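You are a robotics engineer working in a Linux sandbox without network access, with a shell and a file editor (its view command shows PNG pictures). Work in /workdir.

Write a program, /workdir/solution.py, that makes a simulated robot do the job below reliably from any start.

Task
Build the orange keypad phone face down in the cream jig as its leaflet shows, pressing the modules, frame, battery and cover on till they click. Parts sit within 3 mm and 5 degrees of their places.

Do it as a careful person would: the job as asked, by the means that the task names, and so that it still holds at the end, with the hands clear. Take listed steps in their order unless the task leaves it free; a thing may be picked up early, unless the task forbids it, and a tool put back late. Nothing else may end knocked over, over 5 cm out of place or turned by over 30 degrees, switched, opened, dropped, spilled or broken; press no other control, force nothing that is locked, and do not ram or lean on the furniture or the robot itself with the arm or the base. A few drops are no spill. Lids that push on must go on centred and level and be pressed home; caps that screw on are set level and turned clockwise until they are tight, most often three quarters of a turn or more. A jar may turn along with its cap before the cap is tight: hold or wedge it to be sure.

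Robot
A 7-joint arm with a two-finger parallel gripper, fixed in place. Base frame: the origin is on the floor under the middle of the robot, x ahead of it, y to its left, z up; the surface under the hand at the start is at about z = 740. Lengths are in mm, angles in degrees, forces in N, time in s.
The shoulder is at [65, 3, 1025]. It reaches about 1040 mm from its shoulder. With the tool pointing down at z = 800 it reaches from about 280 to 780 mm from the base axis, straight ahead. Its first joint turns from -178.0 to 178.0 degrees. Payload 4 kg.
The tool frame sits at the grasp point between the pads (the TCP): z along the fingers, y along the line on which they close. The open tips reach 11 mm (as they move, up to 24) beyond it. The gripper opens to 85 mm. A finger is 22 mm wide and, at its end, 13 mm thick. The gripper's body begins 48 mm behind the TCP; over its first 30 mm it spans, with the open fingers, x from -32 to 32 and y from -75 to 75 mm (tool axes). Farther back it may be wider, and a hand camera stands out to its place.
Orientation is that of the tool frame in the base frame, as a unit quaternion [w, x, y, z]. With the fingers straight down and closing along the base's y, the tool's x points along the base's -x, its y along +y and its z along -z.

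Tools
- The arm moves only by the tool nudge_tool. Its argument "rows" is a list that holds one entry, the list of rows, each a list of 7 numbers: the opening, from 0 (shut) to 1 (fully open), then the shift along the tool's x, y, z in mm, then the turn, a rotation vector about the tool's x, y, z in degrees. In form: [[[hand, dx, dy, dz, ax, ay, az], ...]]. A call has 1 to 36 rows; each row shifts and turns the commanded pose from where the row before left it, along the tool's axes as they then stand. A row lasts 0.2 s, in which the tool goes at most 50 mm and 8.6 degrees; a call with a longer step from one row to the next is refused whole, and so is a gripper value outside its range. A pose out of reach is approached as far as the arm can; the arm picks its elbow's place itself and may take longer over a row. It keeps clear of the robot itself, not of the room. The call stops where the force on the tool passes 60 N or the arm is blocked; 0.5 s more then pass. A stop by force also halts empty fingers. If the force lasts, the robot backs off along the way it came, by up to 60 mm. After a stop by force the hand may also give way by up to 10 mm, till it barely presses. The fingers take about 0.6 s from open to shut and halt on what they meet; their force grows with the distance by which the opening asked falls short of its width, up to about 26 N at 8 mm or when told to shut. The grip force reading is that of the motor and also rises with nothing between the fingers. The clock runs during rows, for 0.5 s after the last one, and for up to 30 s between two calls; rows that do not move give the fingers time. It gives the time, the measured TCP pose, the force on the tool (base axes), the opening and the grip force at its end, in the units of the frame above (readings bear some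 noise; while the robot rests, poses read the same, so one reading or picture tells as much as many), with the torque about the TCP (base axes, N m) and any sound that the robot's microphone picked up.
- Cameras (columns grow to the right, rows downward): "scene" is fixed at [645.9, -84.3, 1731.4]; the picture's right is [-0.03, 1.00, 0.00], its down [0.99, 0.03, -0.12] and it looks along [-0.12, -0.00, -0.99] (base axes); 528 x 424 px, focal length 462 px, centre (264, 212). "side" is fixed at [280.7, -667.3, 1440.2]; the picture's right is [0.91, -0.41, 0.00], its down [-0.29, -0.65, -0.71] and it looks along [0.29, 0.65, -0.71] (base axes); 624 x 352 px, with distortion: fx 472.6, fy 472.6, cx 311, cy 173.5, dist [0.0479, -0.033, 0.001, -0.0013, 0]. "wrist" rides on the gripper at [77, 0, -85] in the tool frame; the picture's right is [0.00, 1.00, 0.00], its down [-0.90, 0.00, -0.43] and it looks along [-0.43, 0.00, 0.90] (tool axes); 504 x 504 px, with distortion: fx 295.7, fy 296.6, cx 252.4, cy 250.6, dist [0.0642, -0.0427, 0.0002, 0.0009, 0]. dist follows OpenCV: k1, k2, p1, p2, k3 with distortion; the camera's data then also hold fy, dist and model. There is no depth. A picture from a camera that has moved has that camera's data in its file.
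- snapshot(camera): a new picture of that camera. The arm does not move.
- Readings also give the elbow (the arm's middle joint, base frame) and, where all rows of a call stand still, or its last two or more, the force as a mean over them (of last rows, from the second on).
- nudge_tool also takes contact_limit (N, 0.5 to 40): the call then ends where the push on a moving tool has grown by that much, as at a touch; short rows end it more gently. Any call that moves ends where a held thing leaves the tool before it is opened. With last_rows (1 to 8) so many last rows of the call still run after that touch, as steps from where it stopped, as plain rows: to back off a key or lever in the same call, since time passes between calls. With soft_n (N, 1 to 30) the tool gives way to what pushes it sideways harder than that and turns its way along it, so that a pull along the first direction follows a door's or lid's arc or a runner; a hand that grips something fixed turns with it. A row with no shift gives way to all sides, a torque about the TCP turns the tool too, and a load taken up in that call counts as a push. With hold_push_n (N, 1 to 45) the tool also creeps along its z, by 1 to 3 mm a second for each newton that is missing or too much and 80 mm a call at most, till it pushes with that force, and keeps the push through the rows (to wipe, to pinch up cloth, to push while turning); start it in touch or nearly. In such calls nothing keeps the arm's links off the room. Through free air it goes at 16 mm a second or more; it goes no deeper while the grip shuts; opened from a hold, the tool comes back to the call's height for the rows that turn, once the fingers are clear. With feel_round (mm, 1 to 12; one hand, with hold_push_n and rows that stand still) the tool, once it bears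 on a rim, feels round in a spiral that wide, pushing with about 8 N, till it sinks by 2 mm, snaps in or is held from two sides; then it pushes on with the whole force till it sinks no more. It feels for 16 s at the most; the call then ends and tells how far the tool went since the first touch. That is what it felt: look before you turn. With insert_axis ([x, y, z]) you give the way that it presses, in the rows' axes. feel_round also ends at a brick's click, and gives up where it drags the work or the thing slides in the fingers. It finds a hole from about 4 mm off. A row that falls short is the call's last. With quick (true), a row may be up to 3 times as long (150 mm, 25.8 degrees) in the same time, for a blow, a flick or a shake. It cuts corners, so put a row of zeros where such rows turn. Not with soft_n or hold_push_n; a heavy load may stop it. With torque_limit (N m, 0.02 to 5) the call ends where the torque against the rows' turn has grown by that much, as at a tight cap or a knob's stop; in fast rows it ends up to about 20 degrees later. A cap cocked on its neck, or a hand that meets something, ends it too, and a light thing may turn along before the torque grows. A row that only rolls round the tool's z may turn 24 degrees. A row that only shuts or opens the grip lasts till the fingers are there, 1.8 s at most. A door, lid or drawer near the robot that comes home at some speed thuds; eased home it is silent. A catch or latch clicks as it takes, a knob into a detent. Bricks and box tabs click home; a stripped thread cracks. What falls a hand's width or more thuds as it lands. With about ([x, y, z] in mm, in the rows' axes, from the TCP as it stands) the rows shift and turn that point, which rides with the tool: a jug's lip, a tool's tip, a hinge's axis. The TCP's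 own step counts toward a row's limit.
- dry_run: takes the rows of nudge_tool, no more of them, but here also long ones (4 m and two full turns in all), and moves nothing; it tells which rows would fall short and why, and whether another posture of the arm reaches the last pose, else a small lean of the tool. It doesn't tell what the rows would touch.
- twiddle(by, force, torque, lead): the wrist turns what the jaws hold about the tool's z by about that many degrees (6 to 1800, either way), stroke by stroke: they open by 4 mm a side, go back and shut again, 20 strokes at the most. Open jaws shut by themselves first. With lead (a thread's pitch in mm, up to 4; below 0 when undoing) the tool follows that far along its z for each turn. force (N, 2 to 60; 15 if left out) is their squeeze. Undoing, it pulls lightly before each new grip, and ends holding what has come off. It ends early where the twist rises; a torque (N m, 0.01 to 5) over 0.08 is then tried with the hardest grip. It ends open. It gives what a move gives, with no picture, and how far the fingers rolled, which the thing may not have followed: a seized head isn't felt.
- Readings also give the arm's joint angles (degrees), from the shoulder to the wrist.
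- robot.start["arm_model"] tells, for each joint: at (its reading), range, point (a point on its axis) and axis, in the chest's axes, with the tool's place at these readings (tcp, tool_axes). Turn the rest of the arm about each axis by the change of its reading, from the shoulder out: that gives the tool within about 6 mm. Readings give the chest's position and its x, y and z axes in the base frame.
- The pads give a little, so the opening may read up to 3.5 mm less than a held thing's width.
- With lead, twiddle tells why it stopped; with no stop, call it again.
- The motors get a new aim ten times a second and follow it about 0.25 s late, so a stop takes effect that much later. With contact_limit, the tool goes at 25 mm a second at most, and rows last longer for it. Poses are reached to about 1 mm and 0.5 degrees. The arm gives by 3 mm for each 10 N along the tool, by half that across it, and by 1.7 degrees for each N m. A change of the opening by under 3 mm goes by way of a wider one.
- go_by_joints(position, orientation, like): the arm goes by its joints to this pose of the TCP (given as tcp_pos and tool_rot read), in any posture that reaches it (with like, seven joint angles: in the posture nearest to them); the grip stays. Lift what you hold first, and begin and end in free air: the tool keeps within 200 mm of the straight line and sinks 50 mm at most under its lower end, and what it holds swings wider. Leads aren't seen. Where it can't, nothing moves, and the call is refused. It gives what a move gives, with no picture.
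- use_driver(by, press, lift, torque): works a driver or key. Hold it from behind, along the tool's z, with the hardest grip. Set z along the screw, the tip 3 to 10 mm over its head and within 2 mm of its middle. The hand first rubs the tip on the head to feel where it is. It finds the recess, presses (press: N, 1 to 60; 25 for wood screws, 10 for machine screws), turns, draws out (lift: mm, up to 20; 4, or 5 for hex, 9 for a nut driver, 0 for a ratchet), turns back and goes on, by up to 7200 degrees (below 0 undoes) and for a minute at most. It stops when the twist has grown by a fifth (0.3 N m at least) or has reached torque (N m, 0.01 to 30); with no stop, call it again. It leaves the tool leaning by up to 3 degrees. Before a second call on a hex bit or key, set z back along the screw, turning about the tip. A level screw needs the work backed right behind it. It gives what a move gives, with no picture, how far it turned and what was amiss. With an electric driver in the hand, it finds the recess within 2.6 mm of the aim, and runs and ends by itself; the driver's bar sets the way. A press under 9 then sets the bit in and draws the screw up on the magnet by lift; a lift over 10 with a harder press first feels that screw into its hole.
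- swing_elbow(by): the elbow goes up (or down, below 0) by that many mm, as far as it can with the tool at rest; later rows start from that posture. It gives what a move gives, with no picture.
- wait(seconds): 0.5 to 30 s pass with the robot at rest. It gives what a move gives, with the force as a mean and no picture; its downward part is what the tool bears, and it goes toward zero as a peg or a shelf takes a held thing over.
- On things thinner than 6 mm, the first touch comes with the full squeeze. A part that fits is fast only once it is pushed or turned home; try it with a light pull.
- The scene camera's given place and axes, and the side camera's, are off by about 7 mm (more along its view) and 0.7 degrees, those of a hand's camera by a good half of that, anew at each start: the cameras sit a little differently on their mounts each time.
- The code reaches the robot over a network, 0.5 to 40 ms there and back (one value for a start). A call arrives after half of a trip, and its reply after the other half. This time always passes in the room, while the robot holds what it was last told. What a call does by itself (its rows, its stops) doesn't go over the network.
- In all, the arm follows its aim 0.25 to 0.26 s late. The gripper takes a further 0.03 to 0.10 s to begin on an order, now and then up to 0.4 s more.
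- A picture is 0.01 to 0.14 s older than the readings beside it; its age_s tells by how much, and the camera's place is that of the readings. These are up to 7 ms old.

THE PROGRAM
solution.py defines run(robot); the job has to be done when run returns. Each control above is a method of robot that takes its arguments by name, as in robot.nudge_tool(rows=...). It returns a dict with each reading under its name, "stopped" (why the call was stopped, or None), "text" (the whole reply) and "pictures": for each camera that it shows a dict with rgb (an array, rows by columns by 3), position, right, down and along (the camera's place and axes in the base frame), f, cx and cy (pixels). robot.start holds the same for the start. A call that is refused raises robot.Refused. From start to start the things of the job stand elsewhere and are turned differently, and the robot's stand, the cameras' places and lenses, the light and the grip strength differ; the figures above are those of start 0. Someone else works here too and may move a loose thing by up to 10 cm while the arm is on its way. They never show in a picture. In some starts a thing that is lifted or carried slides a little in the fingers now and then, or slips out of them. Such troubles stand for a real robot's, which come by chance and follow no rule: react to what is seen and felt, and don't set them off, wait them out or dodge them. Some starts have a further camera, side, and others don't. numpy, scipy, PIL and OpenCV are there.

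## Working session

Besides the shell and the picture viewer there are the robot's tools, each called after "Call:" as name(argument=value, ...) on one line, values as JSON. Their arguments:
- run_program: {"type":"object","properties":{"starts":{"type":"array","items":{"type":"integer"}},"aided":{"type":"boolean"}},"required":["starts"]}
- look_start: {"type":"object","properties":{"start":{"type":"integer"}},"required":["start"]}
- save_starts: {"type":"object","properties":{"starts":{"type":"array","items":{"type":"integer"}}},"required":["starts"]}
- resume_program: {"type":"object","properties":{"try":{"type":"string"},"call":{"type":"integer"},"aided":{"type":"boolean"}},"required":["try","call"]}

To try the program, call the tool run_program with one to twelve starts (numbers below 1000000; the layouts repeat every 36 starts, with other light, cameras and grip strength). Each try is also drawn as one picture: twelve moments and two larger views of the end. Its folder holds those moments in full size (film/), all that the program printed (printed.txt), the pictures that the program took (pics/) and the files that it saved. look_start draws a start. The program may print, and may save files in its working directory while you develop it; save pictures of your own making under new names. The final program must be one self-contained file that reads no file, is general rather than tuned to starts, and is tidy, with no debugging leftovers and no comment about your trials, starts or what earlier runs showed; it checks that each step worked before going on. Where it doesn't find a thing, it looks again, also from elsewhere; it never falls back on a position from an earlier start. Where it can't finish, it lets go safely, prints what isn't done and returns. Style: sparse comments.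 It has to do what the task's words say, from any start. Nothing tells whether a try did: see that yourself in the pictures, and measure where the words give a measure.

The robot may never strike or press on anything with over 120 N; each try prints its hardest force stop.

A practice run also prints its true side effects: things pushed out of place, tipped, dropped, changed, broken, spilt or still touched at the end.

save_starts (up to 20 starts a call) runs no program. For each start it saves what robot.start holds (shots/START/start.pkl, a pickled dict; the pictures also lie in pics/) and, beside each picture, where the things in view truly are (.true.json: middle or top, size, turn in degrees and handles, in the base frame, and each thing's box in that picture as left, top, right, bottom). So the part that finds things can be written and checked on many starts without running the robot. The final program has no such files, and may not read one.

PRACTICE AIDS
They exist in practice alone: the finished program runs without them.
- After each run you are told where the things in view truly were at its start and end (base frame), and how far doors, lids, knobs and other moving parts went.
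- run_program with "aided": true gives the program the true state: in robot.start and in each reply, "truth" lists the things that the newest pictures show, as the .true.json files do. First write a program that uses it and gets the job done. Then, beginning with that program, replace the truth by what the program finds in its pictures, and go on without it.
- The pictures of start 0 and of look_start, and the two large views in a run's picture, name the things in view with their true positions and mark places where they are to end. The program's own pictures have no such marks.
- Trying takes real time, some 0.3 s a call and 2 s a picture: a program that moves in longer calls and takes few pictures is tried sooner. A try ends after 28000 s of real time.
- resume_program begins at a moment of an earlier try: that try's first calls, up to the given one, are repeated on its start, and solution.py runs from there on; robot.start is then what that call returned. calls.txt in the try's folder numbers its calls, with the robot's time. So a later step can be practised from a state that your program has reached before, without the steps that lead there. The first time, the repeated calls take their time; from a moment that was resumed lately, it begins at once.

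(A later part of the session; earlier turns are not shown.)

```bash
cd /workdir; cat src/c_view.py src/c_w_search.py
```

```text
# ---------------------------------------------------------------- wrist pictures

CAMERA = np.array([[0, -0.9028, -0.43, 77], [1, 0, 0, 0], [0, -0.43, 0.9028, -85], [0, 0, 0, 1]])


def tip_reach(opening):
    """How far the fingertips reach beyond the TCP."""
    return float(np.interp(opening, [0, 12.5, 25, 38, 51, 58, 65, 75, 85.4],
                           [23.9, 24.2, 23.8, 22.7, 20.8, 19.5, 17.7, 14.7, 10.7]))


class Mount:
    """Where the camera really sits on the tool."""

    def __init__(self):
        self.place = CAMERA


class View:
    def __init__(self, picture, tcp, opening, mount):
        u, _, vt = np.linalg.svd(np.array([picture["right"], picture["down"], picture["along"]]).T)
        self.tool = pose(*tcp)
        self.tool[:3, :3] = u @ vt @ CAMERA[:3, :3].T
        self.opening, self.mount = opening, mount
        self.focal = np.array([picture["f"], picture.get("fy", picture["f"])])
        self.centre = np.array([picture["cx"], picture["cy"]]) - 0.5
        self.dist = picture.get("dist", np.zeros(5))
        self.image = cv2.GaussianBlur(np.asarray(picture["rgb"], np.float32), (0, 0), 0.7)
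        self.gain = float(np.median(self.image[:len(self.image) // 2])) / 120

    @property
    def camera(self):
        return self.tool @ self.mount.place

    def project(self, points):
        q = apply(inv(self.camera), points)
        depth = np.maximum(q[..., 2], 1e-3)
        x, y = np.clip(q[..., 0] / depth, -1.3, 1.3), np.clip(q[..., 1] / depth, -1.3, 1.3)
        k1, k2, p1, p2 = self.dist[:4]
        r = x * x + y * y
        g = 1 + r * (k1 + r * k2)
        return np.stack([x * g + 2 * p1 * x * y + p2 * (r + 2 * x * x),
                         y * g + 2 * p2 * x * y + p1 * (r + 2 * y * y)], -1) * self.focal + self.centre

    def sees(self, points, margin=1.0):
        """Which points lie in the picture and not behind the hand."""
        uv = self.project(points)
        rows, cols = self.image.shape[:2]
        seen = (uv[..., 0] > 4) & (uv[..., 0] < cols - 5) & (uv[..., 1] > 4) & (uv[..., 1] < rows * 0.86)
        eye = self.mount.place[:3, 3]
        ray = apply(inv(self.tool), points) - eye
        half, tip = self.opening / 2, tip_reach(self.opening)
        for x in (11, 4, -4, -11):
            s = (x + margin * np.sign(x) - eye[0]) / np.minimum(ray[..., 0], -1e-6)
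            y, rise = np.abs(eye[1] + s * ray[..., 1]), tip - eye[2] - s * ray[..., 2]
            seen &= ~((s < 1) & (rise > -margin) & (y > half - margin) & (y < half + 9 + margin + 1.2 * np.maximum(rise, 0)))
        return seen

    def sample(self, uv):
        uv = uv.astype(np.float32)
        return cv2.remap(self.image, uv[..., 0], uv[..., 1], cv2.INTER_CUBIC, borderMode=cv2.BORDER_REPLICATE)


class Edges:
    """The edges that a view shows next to those of a shape at a given pose."""

    def __init__(self, view, shape, T, reach, covered=None):
        eye = apply(inv(T), view.camera[:3, 3])
        points = shape.points.copy()
        facing = np.einsum("ij,ij->i", eye - points, shape.normals) > 0
        points[facing, 2] -= shape.walls[facing]
        keep = view.sees(apply(T, points))
        if covered is not None:
            keep &= ~covered(apply(T, points), view)
        self.view, self.points, self.owner = view, points[keep], shape.owner[keep]
        self.share = keep.mean()
        if not keep.any():
            self.pixels, self.across, self.weight = np.zeros((0, 2)), np.zeros((0, 2)), np.zeros(0)
            return
        normals, changes = shape.normals[keep], shape.changes[keep]
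        uv = view.project(apply(T, self.points))
        along = view.project(apply(T, self.points + 0.1 * np.cross([0, 0, 1], normals))) - uv
        along /= np.linalg.norm(along, axis=1, keepdims=True) + 1e-9
        self.across = along[:, ::-1] * (1, -1)
        outward = view.project(apply(T, self.points + 0.1 * normals)) - uv
        self.across *= np.sign(np.einsum("ij,ij->i", outward, self.across))[:, None]

        steps = np.arange(-reach - 1, reach + 1.01, 0.5)
        line = uv[:, None] + steps[None, :, None] * self.across[:, None]
        profile = sum(view.sample(line + k * along[:, None]) for k in (-0.8, 0, 0.8)) / 3
        slope = profile[:, 2:] - profile[:, :-2]
        known = changes.any(axis=1)[:, None]
        strength = np.where(known, np.einsum("ijk,ik->ij", slope, changes), np.linalg.norm(slope, axis=2))
        before, here, after = strength[:, :-2], strength[:, 1:-1], strength[:, 2:]
        offsets = steps[2:-2] + 0.25 * (before - after) / np.minimum(before - 2 * here + after, -1e-6)
        peak = (here >= before) & (here > after) & (here > 4)
        merit = np.where(peak, np.sqrt(np.abs(here)) * np.exp(-0.5 * (steps[2:-2] / (0.7 * reach)) ** 2), 0)
        best = np.arange(len(uv)), merit.argmax(axis=1)
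        self.weight = np.where(peak[best], np.minimum(here[best] / 25, 1), 0)
        self.pixels = uv + np.where(peak[best], offsets[best], 0)[:, None] * self.across

    def misfit(self, T):
        return np.einsum("ij,ij->i", self.view.project(apply(T, self.points)) - self.pixels, self.across)


def solve(misfit, weight, slack, softness, prior=None):
    """Robust Gauss-Newton from zero. slack is each unknown's expected spread about prior."""
    slack = np.asarray(slack, float)
    prior = np.zeros(len(slack)) if prior is None else prior
    x, free = np.zeros(len(slack)), np.flatnonzero(slack)
    r = misfit(x)
    J = np.stack([(misfit(0.01 * np.eye(len(x))[i]) - r) / 0.01 for i in free], axis=1)
    for _ in range(6):
        w = weight / (1 + ((r + J @ x[free]) / softness) ** 2) ** 2
        normal = J.T @ (J * w[:, None]) + np.diag(slack[free] ** -2)
        x[free] = np.linalg.solve(normal, prior[free] / slack[free] ** 2 - J.T @ (w * r))
    return x


LEVEL = (50, 50, 0, 0, 0, 50)
FREE = (50, 50, 20, 20, 20, 50)


def fit(views, shape, T, slack=LEVEL, reaches=(6, 4, 3, 2, 1.5, 1.5), covered=None):
    """Refines a pose on the pictures' edges. Returns it with the share of edges that agree."""
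    slack = np.array(slack, float)
    slack[5] *= shape.period > 0
    lift = pose(z=shape.top)
    start, agree = T, np.zeros(0)
    for reach in reaches:
        found = [Edges(view, shape, T, reach, covered) for view in views]
        weight = np.concatenate([e.weight for e in found])
        if np.count_nonzero(weight) < 12 or max(e.share for e in found) < 0.2:
            return T, 0.0

        def moved(x, T=T):
            return T @ lift @ pose(*x) @ inv(lift)

        def misfit(x):
            return np.concatenate([e.misfit(moved(x)) for e in found])

        back = inv(T @ lift) @ start @ lift
        x = solve(misfit, weight, slack, 0.6 * reach, np.r_[back[:3, 3], turn_of(back)])
        agree = (np.abs(misfit(x)) < 0.8) & (weight > 0)
        T = moved(x)
    return T, float(agree.mean())


# ---------------------------------------------------------------- searching a picture

def grain(image):
    """Edge direction at each pixel as a doubled angle, of a length that levels off with contrast."""
    level = np.log(image + 25)
    gx, gy = (cv2.Sobel(level, cv2.CV_32F, *order, ksize=3, scale=1 / 8) for order in ((1, 0), (0, 1)))
    xx, yy, xy = (gx * gx).mean(-1), (gy * gy).mean(-1), (gx * gy).mean(-1)
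    return cv2.GaussianBlur(np.dstack([xx - yy, 2 * xy]) / (xx + yy + 0.045 ** 2)[..., None], (0, 0), 0.8)


def likeness(rgb, colour, gain):
    """From 0 to 1: how well pixels pass for a named colour."""
    seen, meant = np.log(rgb / gain + 14), np.log(np.array(COLOURS[colour], np.float32) + 14)
    off = seen - meant
    light = off.mean(-1)
    if colour in ("white", "cream"):
        light = 1.5 * np.minimum(light, 0)
    elif colour == "dark":
        light = np.maximum(light, 0)
    tint = off - off.mean(-1, keepdims=True)
    vivid = np.linalg.norm(meant - meant.mean())
    miss = (light / (0.33 + 0.3 * vivid)) ** 2 + (tint ** 2).sum(-1) / (0.13 + 0.25 * vivid) ** 2
    return np.exp(-0.5 * miss).astype(np.float32)


class Chart:
    """A view redrawn as from straight above, at one height. Rows run along y, columns along x."""

    def __init__(self, view, z, step, centre=None, radius=None):
        eye = view.camera[:3, 3]
        if centre is None:
            centre, radius = eye, 1.1 * (eye[2] - z)
        line = np.linspace(-radius, radius, 41)
        grid = np.dstack([*np.meshgrid(centre[0] + line, centre[1] + line), np.full((41, 41), z)])
        inside = np.vstack([grid[view.sees(grid)], grid[20, 20]])[:, :2]
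        self.z, self.step, self.low = z, step, inside.min(0) - radius / 20
        size = tuple(int(n) for n in (inside.max(0) + radius / 20 - self.low) / step + 4)
        fine = max(1, round(step * view.focal[0] / (eye[2] - z)))
        x, y = np.meshgrid(*[a + ((np.arange(n * fine) + 0.5) / fine - 0.5) * step for a, n in zip(self.low, size)])
        grid = np.dstack([x, y, np.full(x.shape, z)])
        self.image = cv2.resize(np.maximum(view.sample(view.project(grid)), 0), size, interpolation=cv2.INTER_AREA)
        self.seen = cv2.erode(view.sees(grid[::fine, ::fine]).astype(np.float32), np.ones((3, 3)))
        self.gain, self.layers = view.gain, {"body": 1}
        self.layers["cos"], self.layers["sin"] = grain(self.image).transpose(2, 0, 1)
        self.padded, self.spectra = [fft.next_fast_len(n + 24, True) for n in self.seen.shape], {}

    def match(self, kernels):
        """The summed correlation of named layers with their kernels."""
        total = 0
        for name, kernel in kernels.items():
            if name not in self.spectra:
                layer = self.layers[name] if name in self.layers else likeness(self.image, name, self.gain)
                self.spectra[name] = fft.rfft2(np.float32(layer * self.seen), self.padded)
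            total = total + self.spectra[name] * np.conj(fft.rfft2(kernel, self.padded))
        result = np.roll(fft.irfft2(total, self.padded), np.array(kernel.shape) // 2, (0, 1))
        return result[:self.seen.shape[0], :self.seen.shape[1]]


@functools.lru_cache(maxsize=None)
def stencil(shape, step, yaw):
    """The grain and the colour masks that a shape would show in a chart."""
    c, s = math.cos(math.radians(yaw)), math.sin(math.radians(yaw))
    half = [int((abs(a) * shape.w + abs(b) * shape.h) / 2 / step) + 4 for a, b in ((c, s), (s, c))]
    x, y = np.meshgrid(*[(np.arange(6 * n + 3) - 3 * n - 1) * step / 3 for n in half])
    index = shape.paint(np.dstack([c * x + s * y, c * y - s * x]))
    ground = (150, 150, 150) if shape.faces[0].colour in ("green", "smoke") else (110, 110, 110)
    stand_in = {"metal": (200, 200, 200), "gloss": (30, 30, 30), "hole": ground}
    paints = np.float32([COLOURS[f.colour] or stand_in[f.colour] for f in shape.faces] + [ground])

    def shrunk(image):
        return cv2.resize(np.float32(image), (2 * half[0] + 1, 2 * half[1] + 1), interpolation=cv2.INTER_AREA)

    masks = {}
    for colour in {f.colour for f in shape.faces if COLOURS[f.colour]}:
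        mask = shrunk(np.isin(index, [i for i, f in enumerate(shape.faces) if f.colour == colour])) ** 3
        masks[colour] = mask / math.sqrt(mask.sum() + 1)
    total = sum(mask.sum() for mask in masks.values())
    edges = grain(cv2.GaussianBlur(shrunk(paints[index]), (0, 0), 0.5))
    edges, body = edges / (edges ** 2).sum(), shrunk(index >= 0)
    return ({"cos": edges[..., 0], "sin": edges[..., 1]}, {k: mask / total for k, mask in masks.items()},
            {"body": body / body.sum()})


def search(chart, shape, yaw, count):
    """The best matches of a shape in a chart, as (score, pose). Among turns that look alike, that nearest to yaw."""
    stride = int(min(30, 270 * chart.step / max(shape.w, shape.h))) or 1
    spread = shape.period / 2
    best, turn = np.zeros((2, *chart.seen.shape), np.float32)
    for angle in range(round((yaw - spread) / stride), round((yaw + spread) / stride) + 1):
        outline, colour, seen = map(chart.match, stencil(shape, chart.step, angle * stride % 360))
        score = np.clip(outline, 0, 1.1) * colour / np.maximum(seen, 0.6) ** 1.3
        turn[score > best] = angle * stride
        best = np.maximum(best, score)
    found = []
    for _ in range(count):
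        row, col = np.unravel_index(best.argmax(), best.shape)
        x, y = chart.low + chart.step * np.array([col, row])
        angle = float(turn[row, col]) if shape.period else yaw
        found.append((float(best[row, col]), pose(x, y, chart.z - shape.top, rz=angle)))
        cv2.circle(best, (int(col), int(row)), int(0.4 * min(shape.w, shape.h) / chart.step) + 2, 0, -1)
    return found


def colour_match(view, shape, T):
    """How well a view shows a shape's colours at a pose, from 0 to 1."""
    seen = view.sees(apply(T, shape.spots))
    rgb = np.maximum(view.sample(view.project(apply(T, shape.spots))[None])[0], 0)
    sums = np.zeros(2)
    for colour in set(shape.spot_colours[seen]):
        mine = seen & (shape.spot_colours == colour)
        sums += math.sqrt(mine.sum()) * np.array([likeness(rgb[mine], colour, view.gain).mean(), 1])
    return float(sums[0] / max(sums[1], 1e-6))


def marks_shown(views, shape, T):
    """The share of the marks within a shape's outline that the views show clearly."""
    found = [Edges(view, shape, T, 2) for view in views]
    marks = np.concatenate([(e.weight * (np.abs(e.misfit(T)) < 1))[e.owner > 0] for e in found])
    return marks.sum() / max(len(marks), 1)


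def sightings(view, shape, floor, slack, yaw=0.0, centre=None, count=2):
    """Where a view may show a shape that stands at about the height of floor, as (merit, pose), the best first."""
    step = 1.0 if shape.small else 3.0 if shape.long else 2.0
    chart = Chart(view, floor + shape.top, step, centre, 0.6 * shape.h + 30)
    reach = float(np.clip(1.6 * step * view.focal[0] / (view.camera[2, 3] - chart.z), 4, 10))
    found = []
    for score, T in search(chart, shape, yaw, count):
        if score > 0.1:
            T, agree = fit([view], shape, T, slack, (reach, 0.7 * reach, 4, 3, 2))
            found.append((math.sqrt(score * agree * colour_match(view, shape, T)), T))
    return sorted(found, key=lambda item: -item[0])


def along_sight(view, shape, T, dz):
    """The pose, higher by dz, that has a shape at the same place in the picture."""
    ray = apply(T, (0, 0, shape.top)) - view.camera[:3, 3]
    return shifted(T, *ray * dz / ray[2])


def best_fit(views, shape, seeds, slack):
    """Fits from each seed, then from knocks to the best fit, so as not to get caught on the wrong edges."""
    def best(starts):
        return max((fit(views, shape, T, slack, (5, 4, 3, 2, 1.5, 1.5)) for T in starts), key=lambda item: item[1])

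    T, agree = best(seeds)
    for _ in range(4):
        knocks = [T @ pose(rz=180)] if shape.period == 360 else []
        if slack[2]:
            knocks += [along_sight(view, shape, T, dz) for view in views for dz in (-12, -6, 6, 12)]
        for k in (-1, 1):
            knocks += [T @ pose(3 * k), T @ pose(0, 3 * k)]
            knocks += [T @ pose(z=shape.top, **{axis: (25 if shape.small else 7) * k}) @ pose(z=-shape.top) for axis in ("rx", "ry") if slack[3]]
        other, more = best(knocks)
        if more < agree + 0.01:
            break
        T, agree = other, more
    return T, agree


def stereo_fit(views, shape, sighted, slack, floors):
    """A pose from (view, pose) sightings. A thing is taken to lie flat on a floor unless another pose fits better."""
    T, agree = best_fit(views, shape, [seed for _, seed in sighted], slack)
    seeds = [along_sight(view, shape, pose(*seed[:3, 3], rz=yaw_of(seed)), floor - seed[2, 3])
             for floor in floors for view, seed in [(views[0], T), *sighted]]
    level, less = max((fit(views, shape, seed) for seed in seeds), key=lambda item: item[1])
    alike = abs(T[2, 3] - level[2, 3]) < 1.5 + shape.small and (tilt_of(T) < 150 / shape.h or shape.small and less > 0.6)
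    note("  stereo", S(T), round(agree, 2), S(level), round(less, 2))  #D
    if less > agree - (0.2 if alike else 0.08) or T[2, 3] < min(floors) - 2:
        return level, less
    return T, agree


def refit(view, shape, T, covered=None):
    """The pose of a level thing that is known to within a millimetre or two."""
    seeds = [T @ pose(*shift) for shift in ((0, 0), (-1, 0), (1, 0), (0, -1), (0, 1))]
    return max((fit([view], shape, seed, LEVEL, (3, 2, 1.5, 1.5), covered) for seed in seeds),
               key=lambda item: item[1] - 0.08 * gap(item[0], T))


def adjust(mount, poses, edges, softness):
    """Improves the camera's place and the poses of level things together, from edges in several views."""
    place, names = mount.place, list(poses)

    def moved(x):
        mount.place = place @ pose(*x[:6])
        return {name: poses[name] @ pose(*row[:3], rz=row[3]) for name, row in zip(names, x[6:].reshape(-1, 4))}

    def misfit(x):
        now = moved(x)
        return np.concatenate([e.misfit(now[name]) for name, e in edges])

    weight = np.concatenate([e.weight for _, e in edges])
    return moved(solve(misfit, weight, (8, 8, 8, 1, 1, 1) + (20,) * 4 * len(names), softness))
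```

```bash
cd /workdir; cat src/d_arm.py src/e_parts.py
```

```text
# ---------------------------------------------------------------- the arm

DOWNWARD = pose(rx=180)
STILL = (0, 0, 0, 0, 0, 0)
JIGGLE = [(0, 0, -0.3, 0, 0, 0), (0, 0, 0.3, 0, 0, 0)]
SHOULDER, ARM_LENGTH, WRIST_LENGTH = np.array([60, 0, 1025]), 720, 310


class Mishap(Exception):
    """A step went wrong and may be tried again."""


class Unfinished(Exception):
    """The job cannot go on."""


def heading_of(tool):
    return yaw_of(tool @ DOWNWARD)


def azimuth(point):
    return math.degrees(math.atan2(point[1] - SHOULDER[1], point[0] - SHOULDER[0]))


def overreach(tool):
    return max(0.0, np.linalg.norm(apply(tool, (0, 0, -WRIST_LENGTH)) - SHOULDER) - ARM_LENGTH)


def strain(tool):
    return overreach(tool) + max(0.0, abs(heading_of(tool) - azimuth(tool[:3, 3])) - 125) / 4


def vantage(point, height, heading, ahead, aside=0.0):
    """A tool pose that has the camera over a point, leaning towards the robot where reach demands it."""
    tool = pose(*point, rz=heading) @ pose(ahead, aside, height) @ DOWNWARD @ pose(*-CAMERA[:3, 3])
    pivot = pose(*point, rz=azimuth(point))
    for _ in range(25):
        if overreach(tool):
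            tool = pivot @ pose(ry=-1) @ inv(pivot) @ tool
    return tool


def between(A, B, share):
    """A tool pose on the way from A to B. The wrist turns the way round that its range allows."""
    ends = np.array([[*T[:3, 3], *turn_of(T @ DOWNWARD @ pose(rz=-heading_of(T))), heading_of(T)] for T in (A, B)])
    *leaning, heading = ends[0] + share * (ends[1] - ends[0])
    return pose(*leaning) @ pose(rz=heading) @ DOWNWARD


def hand_for(opening):
    return float(np.interp(opening, [0, 12.5, 24.9, 38.2, 51.2, 64.7, 85.4], [0, 0.15, 0.3, 0.45, 0.6, 0.75, 1]))


class Arm:
    """Keeps track of the commanded pose (aim), which the rows add to, beside the measured one."""

    def __init__(self, robot):
        self.robot, self.hand, self.snaps = robot, 1.0, 0
        self.read(robot.start)
        self.aim = self.pose.copy()

    def read(self, reply):
        w, x, y, z = reply["tool_rot"]
        self.pose = pose(*reply["tcp_pos"])
        self.pose[:3, :3] = Rotation.from_quat([x, y, z, w]).as_matrix()
        self.reply, self.opening, self.stopped = reply, reply["width"], reply.get("stopped")
        self.force = np.array(reply.get("mean force", reply["wrist_force"]))
        heard = reply.get("text", "").partition("heard:")[2].split("\n")[0]
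        self.snaps += "snap" in heard or "click" in heard
        note_reply(self, reply)  #D

    def face_forward(self):
        """Takes up a plain posture, with the camera on the far side of the hand."""
        self.read(self.robot.go_by_joints(position=[450, 40, 990], orientation=[0, 1, 0, 0], like=[5, 15, 0, 85, 0, 80, -5]))
        self.aim = self.pose.copy()

    def miss(self, target):
        return float(np.linalg.norm(self.pose[:3, 3] - target[:3, 3]))

    def nudge(self, steps, **options):
        for first in range(0, len(steps), 36):
            rows = [[self.hand, *map(float, step)] for step in steps[first:first + 36]]
            self.read(self.robot.nudge_tool(rows=[rows], **options))
            for row in rows:
                self.aim = self.aim @ pose(*row[1:])
            astray = self.miss(self.aim) > 8
            if self.stopped or astray or "hold_push_n" in options:
                self.aim = self.pose.copy()
            if self.stopped or astray:
                return

    def steps(self, start, target, pace=35):
        """Rows along a straight line that start and end gently."""
        turn = 2 * np.linalg.norm(turn_of(inv(start) @ between(start, target, 0.5)))
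        length = max(np.linalg.norm(target[:3, 3] - start[:3, 3]), 4.6 * turn, 1e-6)
        steps, done, stride, here = [], 0.0, 2.0, start
        while done < length - 1e-9:
            stride = min(pace, 2.5 * stride, 0.5 * (length - done) + 0.4, length - done)
            done += stride
            there = between(start, target, done / length)
            step, here = inv(here) @ there, there
            steps.append((*step[:3, 3], *turn_of(step)))
        return steps

    def move(self, *targets, pace=35, **options):
        starts = (self.aim, *targets)
        self.nudge([s for a, b in zip(starts, targets) for s in self.steps(a, b, pace)], **options)
        if self.stopped:
            raise Mishap(f"the arm stopped: {self.stopped}")

    def withdraw(self, distance):
        """Backs away along the fingers, slowly at first."""
        self.move(self.aim @ pose(z=-4), soft_n=30, pace=2)
        self.move(self.aim @ pose(z=4 - distance), pace=8)

    def settle(self, target, tolerance, tries=40):
        """Small moves land a little differently each time: repeat them till one lands close enough."""
        def near(k):
            return np.linalg.norm(apply(inv(target), self.pose[:3, 3]) / tolerance) < 1 + (1.2 * k / tries) ** 3

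        for k in range(tries):
            if near(k):
                self.nudge([STILL], soft_n=30)
                if near(k):
                    return
            self.aim[:3, 3] += (self.pose[:3, 3] - self.aim[:3, 3]) / min(k + 2, 6)
            if k < 2:
                self.aim[:3, :3] = between(self.aim, self.pose, 0.7)[:3, :3]
            self.nudge(self.steps(self.aim, target) + JIGGLE)
            if self.stopped:
                raise Mishap(f"the arm stopped: {self.stopped}")
            if np.linalg.norm(self.force) > 3:
                self.ease()
                return

    def sound(self, depth, rise):
        """Sinks slowly, by depth or till it touches something, and then rises a little."""
        self.nudge(self.steps(self.aim, shifted(self.aim, dz=-depth), pace=0.5), contact_limit=1.5)
        note("  sound", self.stopped is not None, self.force, self.pose[2, 3])  #D
        self.move(shifted(self.aim, dz=rise), soft_n=30)

    def set_opening(self, *openings):
        """Goes through the openings one by one, so that the pads meet and leave a part slowly."""
        self.hand = hand_for(openings[-1])
        rows = [[hand_for(opening), *STILL] for opening in openings for _ in range(2)]
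        self.read(self.robot.nudge_tool(rows=[rows], soft_n=30))

    def push(self, force, calls=3, **options):
        """Creeps along the fingers till they push with that force."""
        for _ in range(calls):
            self.nudge([STILL] * 6, hold_push_n=force, **options)
            if -self.force @ self.pose[:3, 2] > 0.7 * force:
                return True
        return False

    def ease(self):
        self.nudge([STILL] * 10, hold_push_n=1)
        self.move(self.aim @ pose(z=-0.5), soft_n=30)

    @property
    def tips(self):
        """Height of the fingertips."""
        return self.pose[2, 3] + self.pose[2, 2] * tip_reach(self.opening)


# ---------------------------------------------------------------- how each part is handled

TRAY_HEIGHT, JIG_HEIGHT, NEST_HEIGHT, LEDGE_HEIGHT = 5, 8, 12, 5.7
FLOORS = (0, TRAY_HEIGHT, NEST_HEIGHT)
NEST_SCALE = 0.74
FINGER = [(x, y) for x in (-11, -5, 0, 5, 11) for y in (0, 6, 12.5)] + [(-6, 18.5), (0, 18.5), (6, 18.5)]


class Grip:
    """The pads close across a width, with their tips at x, y, z of the part."""

    def __init__(self, turn, x, y, z, width, lean, final=False):
        self.tool = pose(x, y, z, rz=90 + turn) @ pose(ry=-lean) @ pose(z=tip_reach(width)) @ DOWNWARD
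        self.width, self.final = width, final
        self.label = (turn, x, y, z, width, lean, final)  #D


class Part:
    """
    seat: its place in the phone. tips: the fingertips' height on it; the pads begin 2 mm above them.
    hover: the height over its seat at which it is still free. rim: the height over its seat at which the fingertips
    meet the phone. spot: a flat place to press on. spare: the part whose vacated nest serves for a change of grip.
    """

    def __init__(self, seat, tips, hover, rim, turn=0, offset=(0, 0), snaps=False, spot=None, spare=None):
        self.seat, self.tips, self.hover, self.rim = pose(*seat), tips, hover, rim
        self.turn, self.offset, self.snaps, self.spot, self.spare = turn, offset, snaps, spot, spare


PARTS = {
    "housing": Part((0, 0, 0), 0.6, 5.5, 0.0),
    "keypad": Part((0, -31.8, 0), 2.3, 4.5, 4.3, spot=(0, 0, 6.1)),
    "display": Part((0, 22.1, 2), 0.6, 4.0, 2.4, spot=(0, 0, 4.1)),
    "earpiece": Part((0, 54, 2), 0.8, 5.0, 4.3, turn=90, spot=(0, 0, 4.2), spare="keypad"),
    "board": Part((0, 0, 6.8), -1.2, 5.0, -2.3, spot=(0, -7, 1.8)),
    "speaker": Part((0, 26.6, 7.9), 2.2, 3.5, 1.6, snaps=True, spot=(0, 0, 6.8), spare="keypad"),
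    "buzzer": Part((0, -53.1, 7.8), 0.7, 3.5, 1.6, snaps=True, spot=(0, 0, 5.1), spare="keypad"),
    "camera": Part((-10.5, 50.1, 7.8), 1.9, 3.5, 1.6, offset=(0, 2), snaps=True, spot=(0, 0, 8.1), spare="keypad"),
    "lamp": Part((10.5, 50.1, 7.8), 2.8, 3.5, 1.6, turn=-55, offset=(3.3, 2.3), snaps=True, spot=(0, 0, 8.3), spare="keypad"),
    "frame": Part((0, 0, 5), 6.0, 7.0, 0.0, snaps=True, spot=(0, 25, 12.2), spare="housing"),
    "battery": Part((0, -18.2, 10.5), 5.4, 8.0, 6.7, snaps=True, spot=(0, 0, 9.1)),
    "cover": Part((0, 0, 17.9), 0.8, 4.5, 0.0, snaps=True, spot=(0, 0, 3.8), spare="housing"),
}
# The frame's nest, as seen from the other nests of its tray.
FRAME_NEST = {"housing": pose(0, 160), "board": pose(rz=2) @ pose(-90, 160), "cover": pose(-90, 0)}


def fingertips(tool, width):
    """Points on the fingers' ends, over the way that they go as they close on that width."""
    return apply(tool, [(x, side * (width / 2 + y), tip_reach(width)) for x, y in FINGER for side in (-1, 1)])


def grips_for(name, shape, T, floor):
    """All the ways to take a part that lies at T, as (cost, grip). With a final grip it can go straight to its seat."""
    part, ways = PARTS[name], []
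    if shape.long:
        ways += [(abs(y) / 20 + turn / 180, turn, 0, y, shape.w, not turn and (not y or name in ("frame", "cover")))
                 for y in (-38, -20, 0, 20, 38) for turn in (0, 180)]
    else:
        ways += [(1, turn, 0, 0, shape.h if turn % 180 and shape.period else shape.w, False)
                 for turn in range(-180, 180, 90 if shape.period else 30)]
        ways += [(0, part.turn, *part.offset, shape.h if part.turn == 90 else shape.w, True)] * (shape is SHAPES[name])
    if shape is SHAPES["frame"]:
        ways += [(3, turn, 0, -55.2, 17.5, False) for turn in (-90, 90)]
        ways += [(5, turn, x, -10, 7.5, False) for x in (-24.2, 24.2) for turn in (0, 180)]
    for cost, turn, x, y, width, final in ways:
        up = inv(T @ pose(rz=90 + turn))[:3, 2]
        for lean in (0, -4, 4, -8, 8, -12, 12, -math.degrees(math.atan2(up[0], up[2]))):
            tips = LEDGE_HEIGHT + 0.3 + 0.2 * abs(lean) if name == "frame" and width < shape.w else part.tips
            dip = max(0.0, floor + 0.3 - fingertips(T @ Grip(turn, x, y, tips, width, lean).tool, width)[:, 2].min())
            grip = Grip(turn, x, y, tips + dip, width, lean, final and shape is SHAPES[name] and lean == 0 and dip < 0.2)
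            yield cost + min(abs(lean), 15) / 3 + dip * (0.5 if name == "frame" else 3), grip
```

```bash
cd /workdir; cat src/f_job.py
```

```text
# ---------------------------------------------------------------- finding things

LANDMARKS = ("keypad", "display", "battery")
SURVEY = [(520, 40, 5), (520, 310, 5), (680, 310, 12), (680, 40, 12), (680, -230, 12), (520, -230, 5)]
SURVEY_SHIFTS = [(0, 0), (-50, -70), (-30, 70)]
CARRY_HEIGHT, SAFE_HEIGHT, KIT_MARGIN = 36, 100, 40


class Bench:
    """Knows where the things are, and moves the hand about to look at them."""

    def __init__(self, robot):
        self.robot, self.arm, self.mount = robot, Arm(robot), Mount()
        self.table, self.tray = 740.0, np.eye(4)
        self.where, self.showing, self.nests, self.handled, self.fitted = {}, dict(SHAPES), {}, set(), []
        self.held = self.grip = self.hold = self.phone = None

    def upset(self, name):
        return self.showing[name] is not SHAPES[name]

    def clearance(self, name, points):
        """How far points keep from the nests and from the things other than the named one. Below 0 inside them."""
        solids = [(self.showing[other], T, 1, self.showing[other].top) for other, T in self.where.items() if other != name]
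        solids += [(SHAPES[other], T, NEST_SCALE, 0) for other, T in self.nests.items()]
        room = np.full(len(points), np.inf)
        for shape, T, scale, height in solids:
            own = apply(inv(T), points)
            room = np.minimum(room, np.maximum(scale * shape.distance(own[:, :2] / scale), own[:, 2] - height))
        return room

    def buried(self, name, T):
        """Whether a small part would lie inside something else, whose own features must have passed for it."""
        return SHAPES[name].small and self.clearance(name, [T[:3, 3]])[0] < -3.5

    def outside(self, points):
        """How far each point lies outside the ground that the kit takes up."""
        kit = [p for name, T in self.nests.items()
               for p in apply(T, SHAPES["keypad" if SHAPES[name].small else name].corners)]
        kit = kit or apply(self.tray, [(x, y, 0) for x in (-90, 90) for y in (-90, 90)])
        hull = cv2.convexHull(np.float32(kit)[:, :2].copy())
        return np.array([max(0.0, -cv2.pointPolygonTest(hull, (x, y), True)) for x, y, _ in points])

    def clear_height(self, tool):
        """The TCP's height at which the fingers and their load clear what stands on the table."""
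        reach = tip_reach(85 * self.arm.hand)
        points = np.array([(x, y * (43 * self.arm.hand + 13), reach) for x in (-11, 11) for y in (-1, 1)])
        if self.held:
            points = np.vstack([points, apply(self.hold, self.showing[self.held].corners)])
        points = apply(tool, points)
        height = CARRY_HEIGHT if self.outside(points).max() < KIT_MARGIN else SAFE_HEIGHT
        level = max([self.table + height] + [apply(T, self.showing[name].corners)[:, 2].max() + 8
                                             for name, T in self.where.items() if name != self.held])
        return tool[2, 3] + level - points[:, 2].min()

    def travel(self, target):
        ends = self.arm.aim, target
        level = max(self.clear_height(between(*ends, share)) for share in np.linspace(0, 1, 9))
        self.arm.move(*[raised(tool, level) for tool in ends], target, pace=25 if self.held else 35)
        if 2.5 < self.arm.miss(target) < 20:
            self.arm.aim = self.arm.pose.copy()
            self.arm.move(target)

    def snapshot(self):
        self.arm.read(self.robot.wait(seconds=0.5))
        reply = self.robot.snapshot(camera="wrist")
        note_picture(self, reply)  #D
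        return View(reply["pictures"]["wrist"], self.arm.pose[:3, 3], self.arm.opening, self.mount)

    def view_from(self, tool):
        self.arm.hand = 1.0
        self.travel(raised(tool, self.clear_height(tool)))
        return self.snapshot()

    def look(self, shape, T, aside=0.0, height=None, ahead=0.22):
        point = apply(T, (0, 0, shape.top))
        point[2] = max(point[2], self.table + 14)
        height = height or max(125, 1.15 * shape.h + 5)
        return self.view_from(vantage(point, height, azimuth(point) / 2, ahead * height, aside))

    def survey(self, dx, dy):
        return [self.view_from(pose(x + dx, y + dy, self.table + 330, ry=-pitch) @ DOWNWARD @ pose(*-CAMERA[:3, 3]))
                for x, y, pitch in SURVEY]

    def stance(self, name, loose):
        """The height at which to seek a thing's foot, and the freedom to give its pose in a single view."""
        if name == "jig":
            return self.table, LEVEL
        if loose:
            return self.table + NEST_HEIGHT / 2, LEVEL if SHAPES[name].small else FREE
        return self.table + NEST_HEIGHT, LEVEL

    def candidates(self, name, views, loose=False, near=None, least=0.05):
        """Where the views may show a thing, the likeliest first. Matches on other things, or far off, count for less."""
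        found, shapes = [], [SHAPES[name], *(UPSET[name] if loose and SHAPES[name].small else ())]
        for view, shape in itertools.product(views, shapes):
            for merit, T in sightings(view, shape, *self.stance(name, loose), yaw_of(self.tray), count=6 if loose and shape.small else 2):
                if merit < 0.13 or not -12 < T[2, 3] - self.table < 35 or tilt_of(T) > 25:
                    continue
                if any(SHAPES[other].distance(apply(inv(place), T[:3, 3])[:2]) < (0 if shape.small else 4)
                       for other, place in {**self.nests, **self.where}.items() if other not in (name, "jig")):
                    merit *= 0.6
                if near is not None:
                    merit /= 1 + (gap(T, near) / 200) ** 4
                if self.nests:
                    merit /= 1 + (self.outside([T[:3, 3]])[0] / 120) ** 4
                found.append((merit, T))
        found.sort(key=first, reverse=True)
        distinct = [item for i, item in enumerate(found) if all(gap(item[1], T) > 15 for _, T in found[:i])]
        note("  cand", name, [(round(m, 2), S(T)) for m, T in distinct[:2]])  #D
        return [T for merit, T in distinct[:4] if merit > least]

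    def guesses(self, name):
        """Places to look for a thing: where it last was, then what ever wider searches turn up."""
        shape, last = SHAPES[name], self.where.get(name)
        if last is not None:
            yield last
            views = [self.look(shape, last, aside, 230, ahead) for aside, ahead in ((-60, 0.25), (60, 0.25), (0, 0.6))]
            yield from self.candidates(name, views, True, last)
        for shift in reversed(SURVEY_SHIFTS):
            yield from self.candidates(name, self.survey(*shift), True)

    def measure(self, name, guess):
        """From two close views: the shape that a thing shows, and its pose. None if it isn't there."""
        upright, views, found, results = SHAPES[name], [], [], []
        shapes, slack = [upright, *UPSET.get(name, ())], self.stance(name, True)[1]
        for aside in (0, -55 if guess[1, 3] > 0 else 55):
            views.append(self.look(upright, guess, aside))
            found += [(merit / (1 + (gap(T, guess) / (upright.h + 10)) ** 2), shape, views[-1], T) for shape in shapes
                      for merit, T in sightings(views[-1], shape, guess[2, 3], slack, yaw_of(self.tray), guess[:3, 3])
                      if merit > 0.13]
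            if not found:
                return None
            guess = max(found, key=first)[-1]
        floors = [self.table + height for height in ((0,) if name == "jig" else FLOORS)]
        for shape in shapes:
            sighted = [(view, T) for _, seen, view, T in found
                       if gap(T, guess) < upright.h / 2 + 6 and (seen is shape or not upright.small)]
            if not sighted:
                continue
            T, agree = stereo_fit(views, shape, sighted, LEVEL if name == "jig" else FREE, floors)
            colour = max(colour_match(view, shape, T) for view in views)
            marks = marks_shown(views, shape, T) if upright.small and shape is upright else 0
            note("  measured", name, shapes.index(shape), S(T), round(agree, 2), round(colour, 2), round(marks, 2), self.buried(name, T))  #D
            sure = agree > {SHAPES["frame"]: 0.66, UNDERSIDE: 0.6}.get(shape, 0.5) and colour > 0.3
            if sure and T[2, 3] < self.table + 40 and not self.buried(name, T):
                results.append((agree * colour * (1 + marks), shape, T))
        return max(results, key=first)[1:] if results else None

    def locate(self, name):
        for guess in self.guesses(name):
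            result = self.measure(name, guess)
            if result:
                self.showing[name], T = result
                self.where[name] = T
                if name in self.nests and gap(T, self.nests[name]) < 5 and self.on_nest(T) and name not in self.handled:
                    self.nests[name] = T
                note("  located", name, self.upset(name), S(T))  #D
                return T
        raise Unfinished(f"the {name} is nowhere to be seen")

    def on_nest(self, T):
        return abs(T[2, 3] - self.table - NEST_HEIGHT) < 0.5 and tilt_of(T) < 1

    def correct_height(self, dz):
        """The camera, and so all that it has seen, is higher by dz than was thought."""
        self.mount.place = pose(z=-dz) @ self.mount.place
        for poses in (self.where, self.nests):
            poses.update({name: shifted(T, dz=dz) for name, T in poses.items()})

    def calibrate(self):
        """Works out where the camera sits by viewing the same parts with the hand turned different ways."""
        point, heading = self.tray[:3, 3], yaw_of(self.tray) + 90
        views = [self.view_from(vantage(point, height, heading + turn, ahead))
                 for height, turn, ahead in ((160, -80, 35), (160, 80, 35), (140, 0, 10), (230, 0, 140))]
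        poses, edges = self.where, []
        for name, guess in poses.items():
            for view in views:
                for merit, T in sightings(view, SHAPES[name], guess[2, 3], FREE, centre=guess[:3, 3], count=1):
                    if merit > 0.3:
                        edges.append((name, Edges(view, SHAPES[name], T, 2)))
        if len({e.view for _, e in edges}) < len(views):
            return None
        for softness in (50, 15, 4, 2):
            poses = adjust(self.mount, poses, edges, softness)
        for reach in (3, 2, 1.5):
            edges = [(name, Edges(e.view, SHAPES[name], poses[name], reach)) for name, e in edges]
            poses = adjust(self.mount, poses, edges, 0.6 * reach)
        agree = np.concatenate([(np.abs(e.misfit(poses[name])) < 0.8) & (e.weight > 0) for name, e in edges]).mean()
        self.where.update(poses)
        self.correct_height(self.table + NEST_HEIGHT - np.median([poses[name][2, 3] for name in dict(edges)]))
        note("calibrated", (inv(CAMERA) @ self.mount.place)[:3, 3], turn_of(inv(CAMERA) @ self.mount.place), round(agree, 2), len(edges), [S(self.where[n]) for n in poses])  #D
        return views if agree > 0.6 else None

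    def take_stock(self):
        for shift in SURVEY_SHIFTS:
            self.mount.place, self.where, views = CAMERA, {}, self.survey(*shift)
            self.where = {name: T for name in LANDMARKS for T in self.candidates(name, views)[:1]}
            if len(self.where) > 1:
                mean = np.mean(list(self.where.values()), axis=0)
                self.tray = pose(*mean[:3, 3], rz=yaw_of(mean))
                closer = self.calibrate()
                if closer:
                    break
        else:
            raise Unfinished("the tray of modules is nowhere to be seen")
        views += closer[-1:]
        for name in sorted(set(PARTS) - {"frame", *self.where}, key=lambda name: (-SHAPES[name].h, name)):
            found = self.candidates(name, views, near=self.tray @ pose(y=80) if SHAPES[name].small else None, least=0.21)
            self.where[name] = found[0] if found else self.locate(name)
        self.nests = {name: pose(*T[:2, 3], self.table + NEST_HEIGHT, rz=yaw_of(T)) for name, T in self.where.items()}
        places = [self.nests[name] @ offset for name, offset in FRAME_NEST.items()]
        self.nests["frame"] = min(places, key=lambda A: sum(gap(A, B) for B in places))
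        for name, near in (("jig", (self.nests["speaker"] + self.nests["board"]) / 2), ("frame", None)):
            found = self.candidates(name, views, True, near, least=0.3)
            self.where[name] = found[0] if found else self.locate(name)
        note("stock", {n: S(T) for n, T in self.where.items()})  #D
        note("nest", [S(T) for T in places])  #D

    def hidden_by(self, names):
        def covered(points, view):
            hidden = np.zeros(len(points), bool)
            for name in names:
                own, eye = apply(inv(self.where[name]), points), apply(inv(self.where[name]), view.camera[:3, 3])
                for z in (0, SHAPES[name].top):
                    share = np.clip((z - own[:, 2:]) / (eye[2] - own[:, 2:]), 0, 1)
                    hidden |= SHAPES[name].distance((own + share * (eye - own))[:, :2]) < 0.8
            return hidden
        return covered
```

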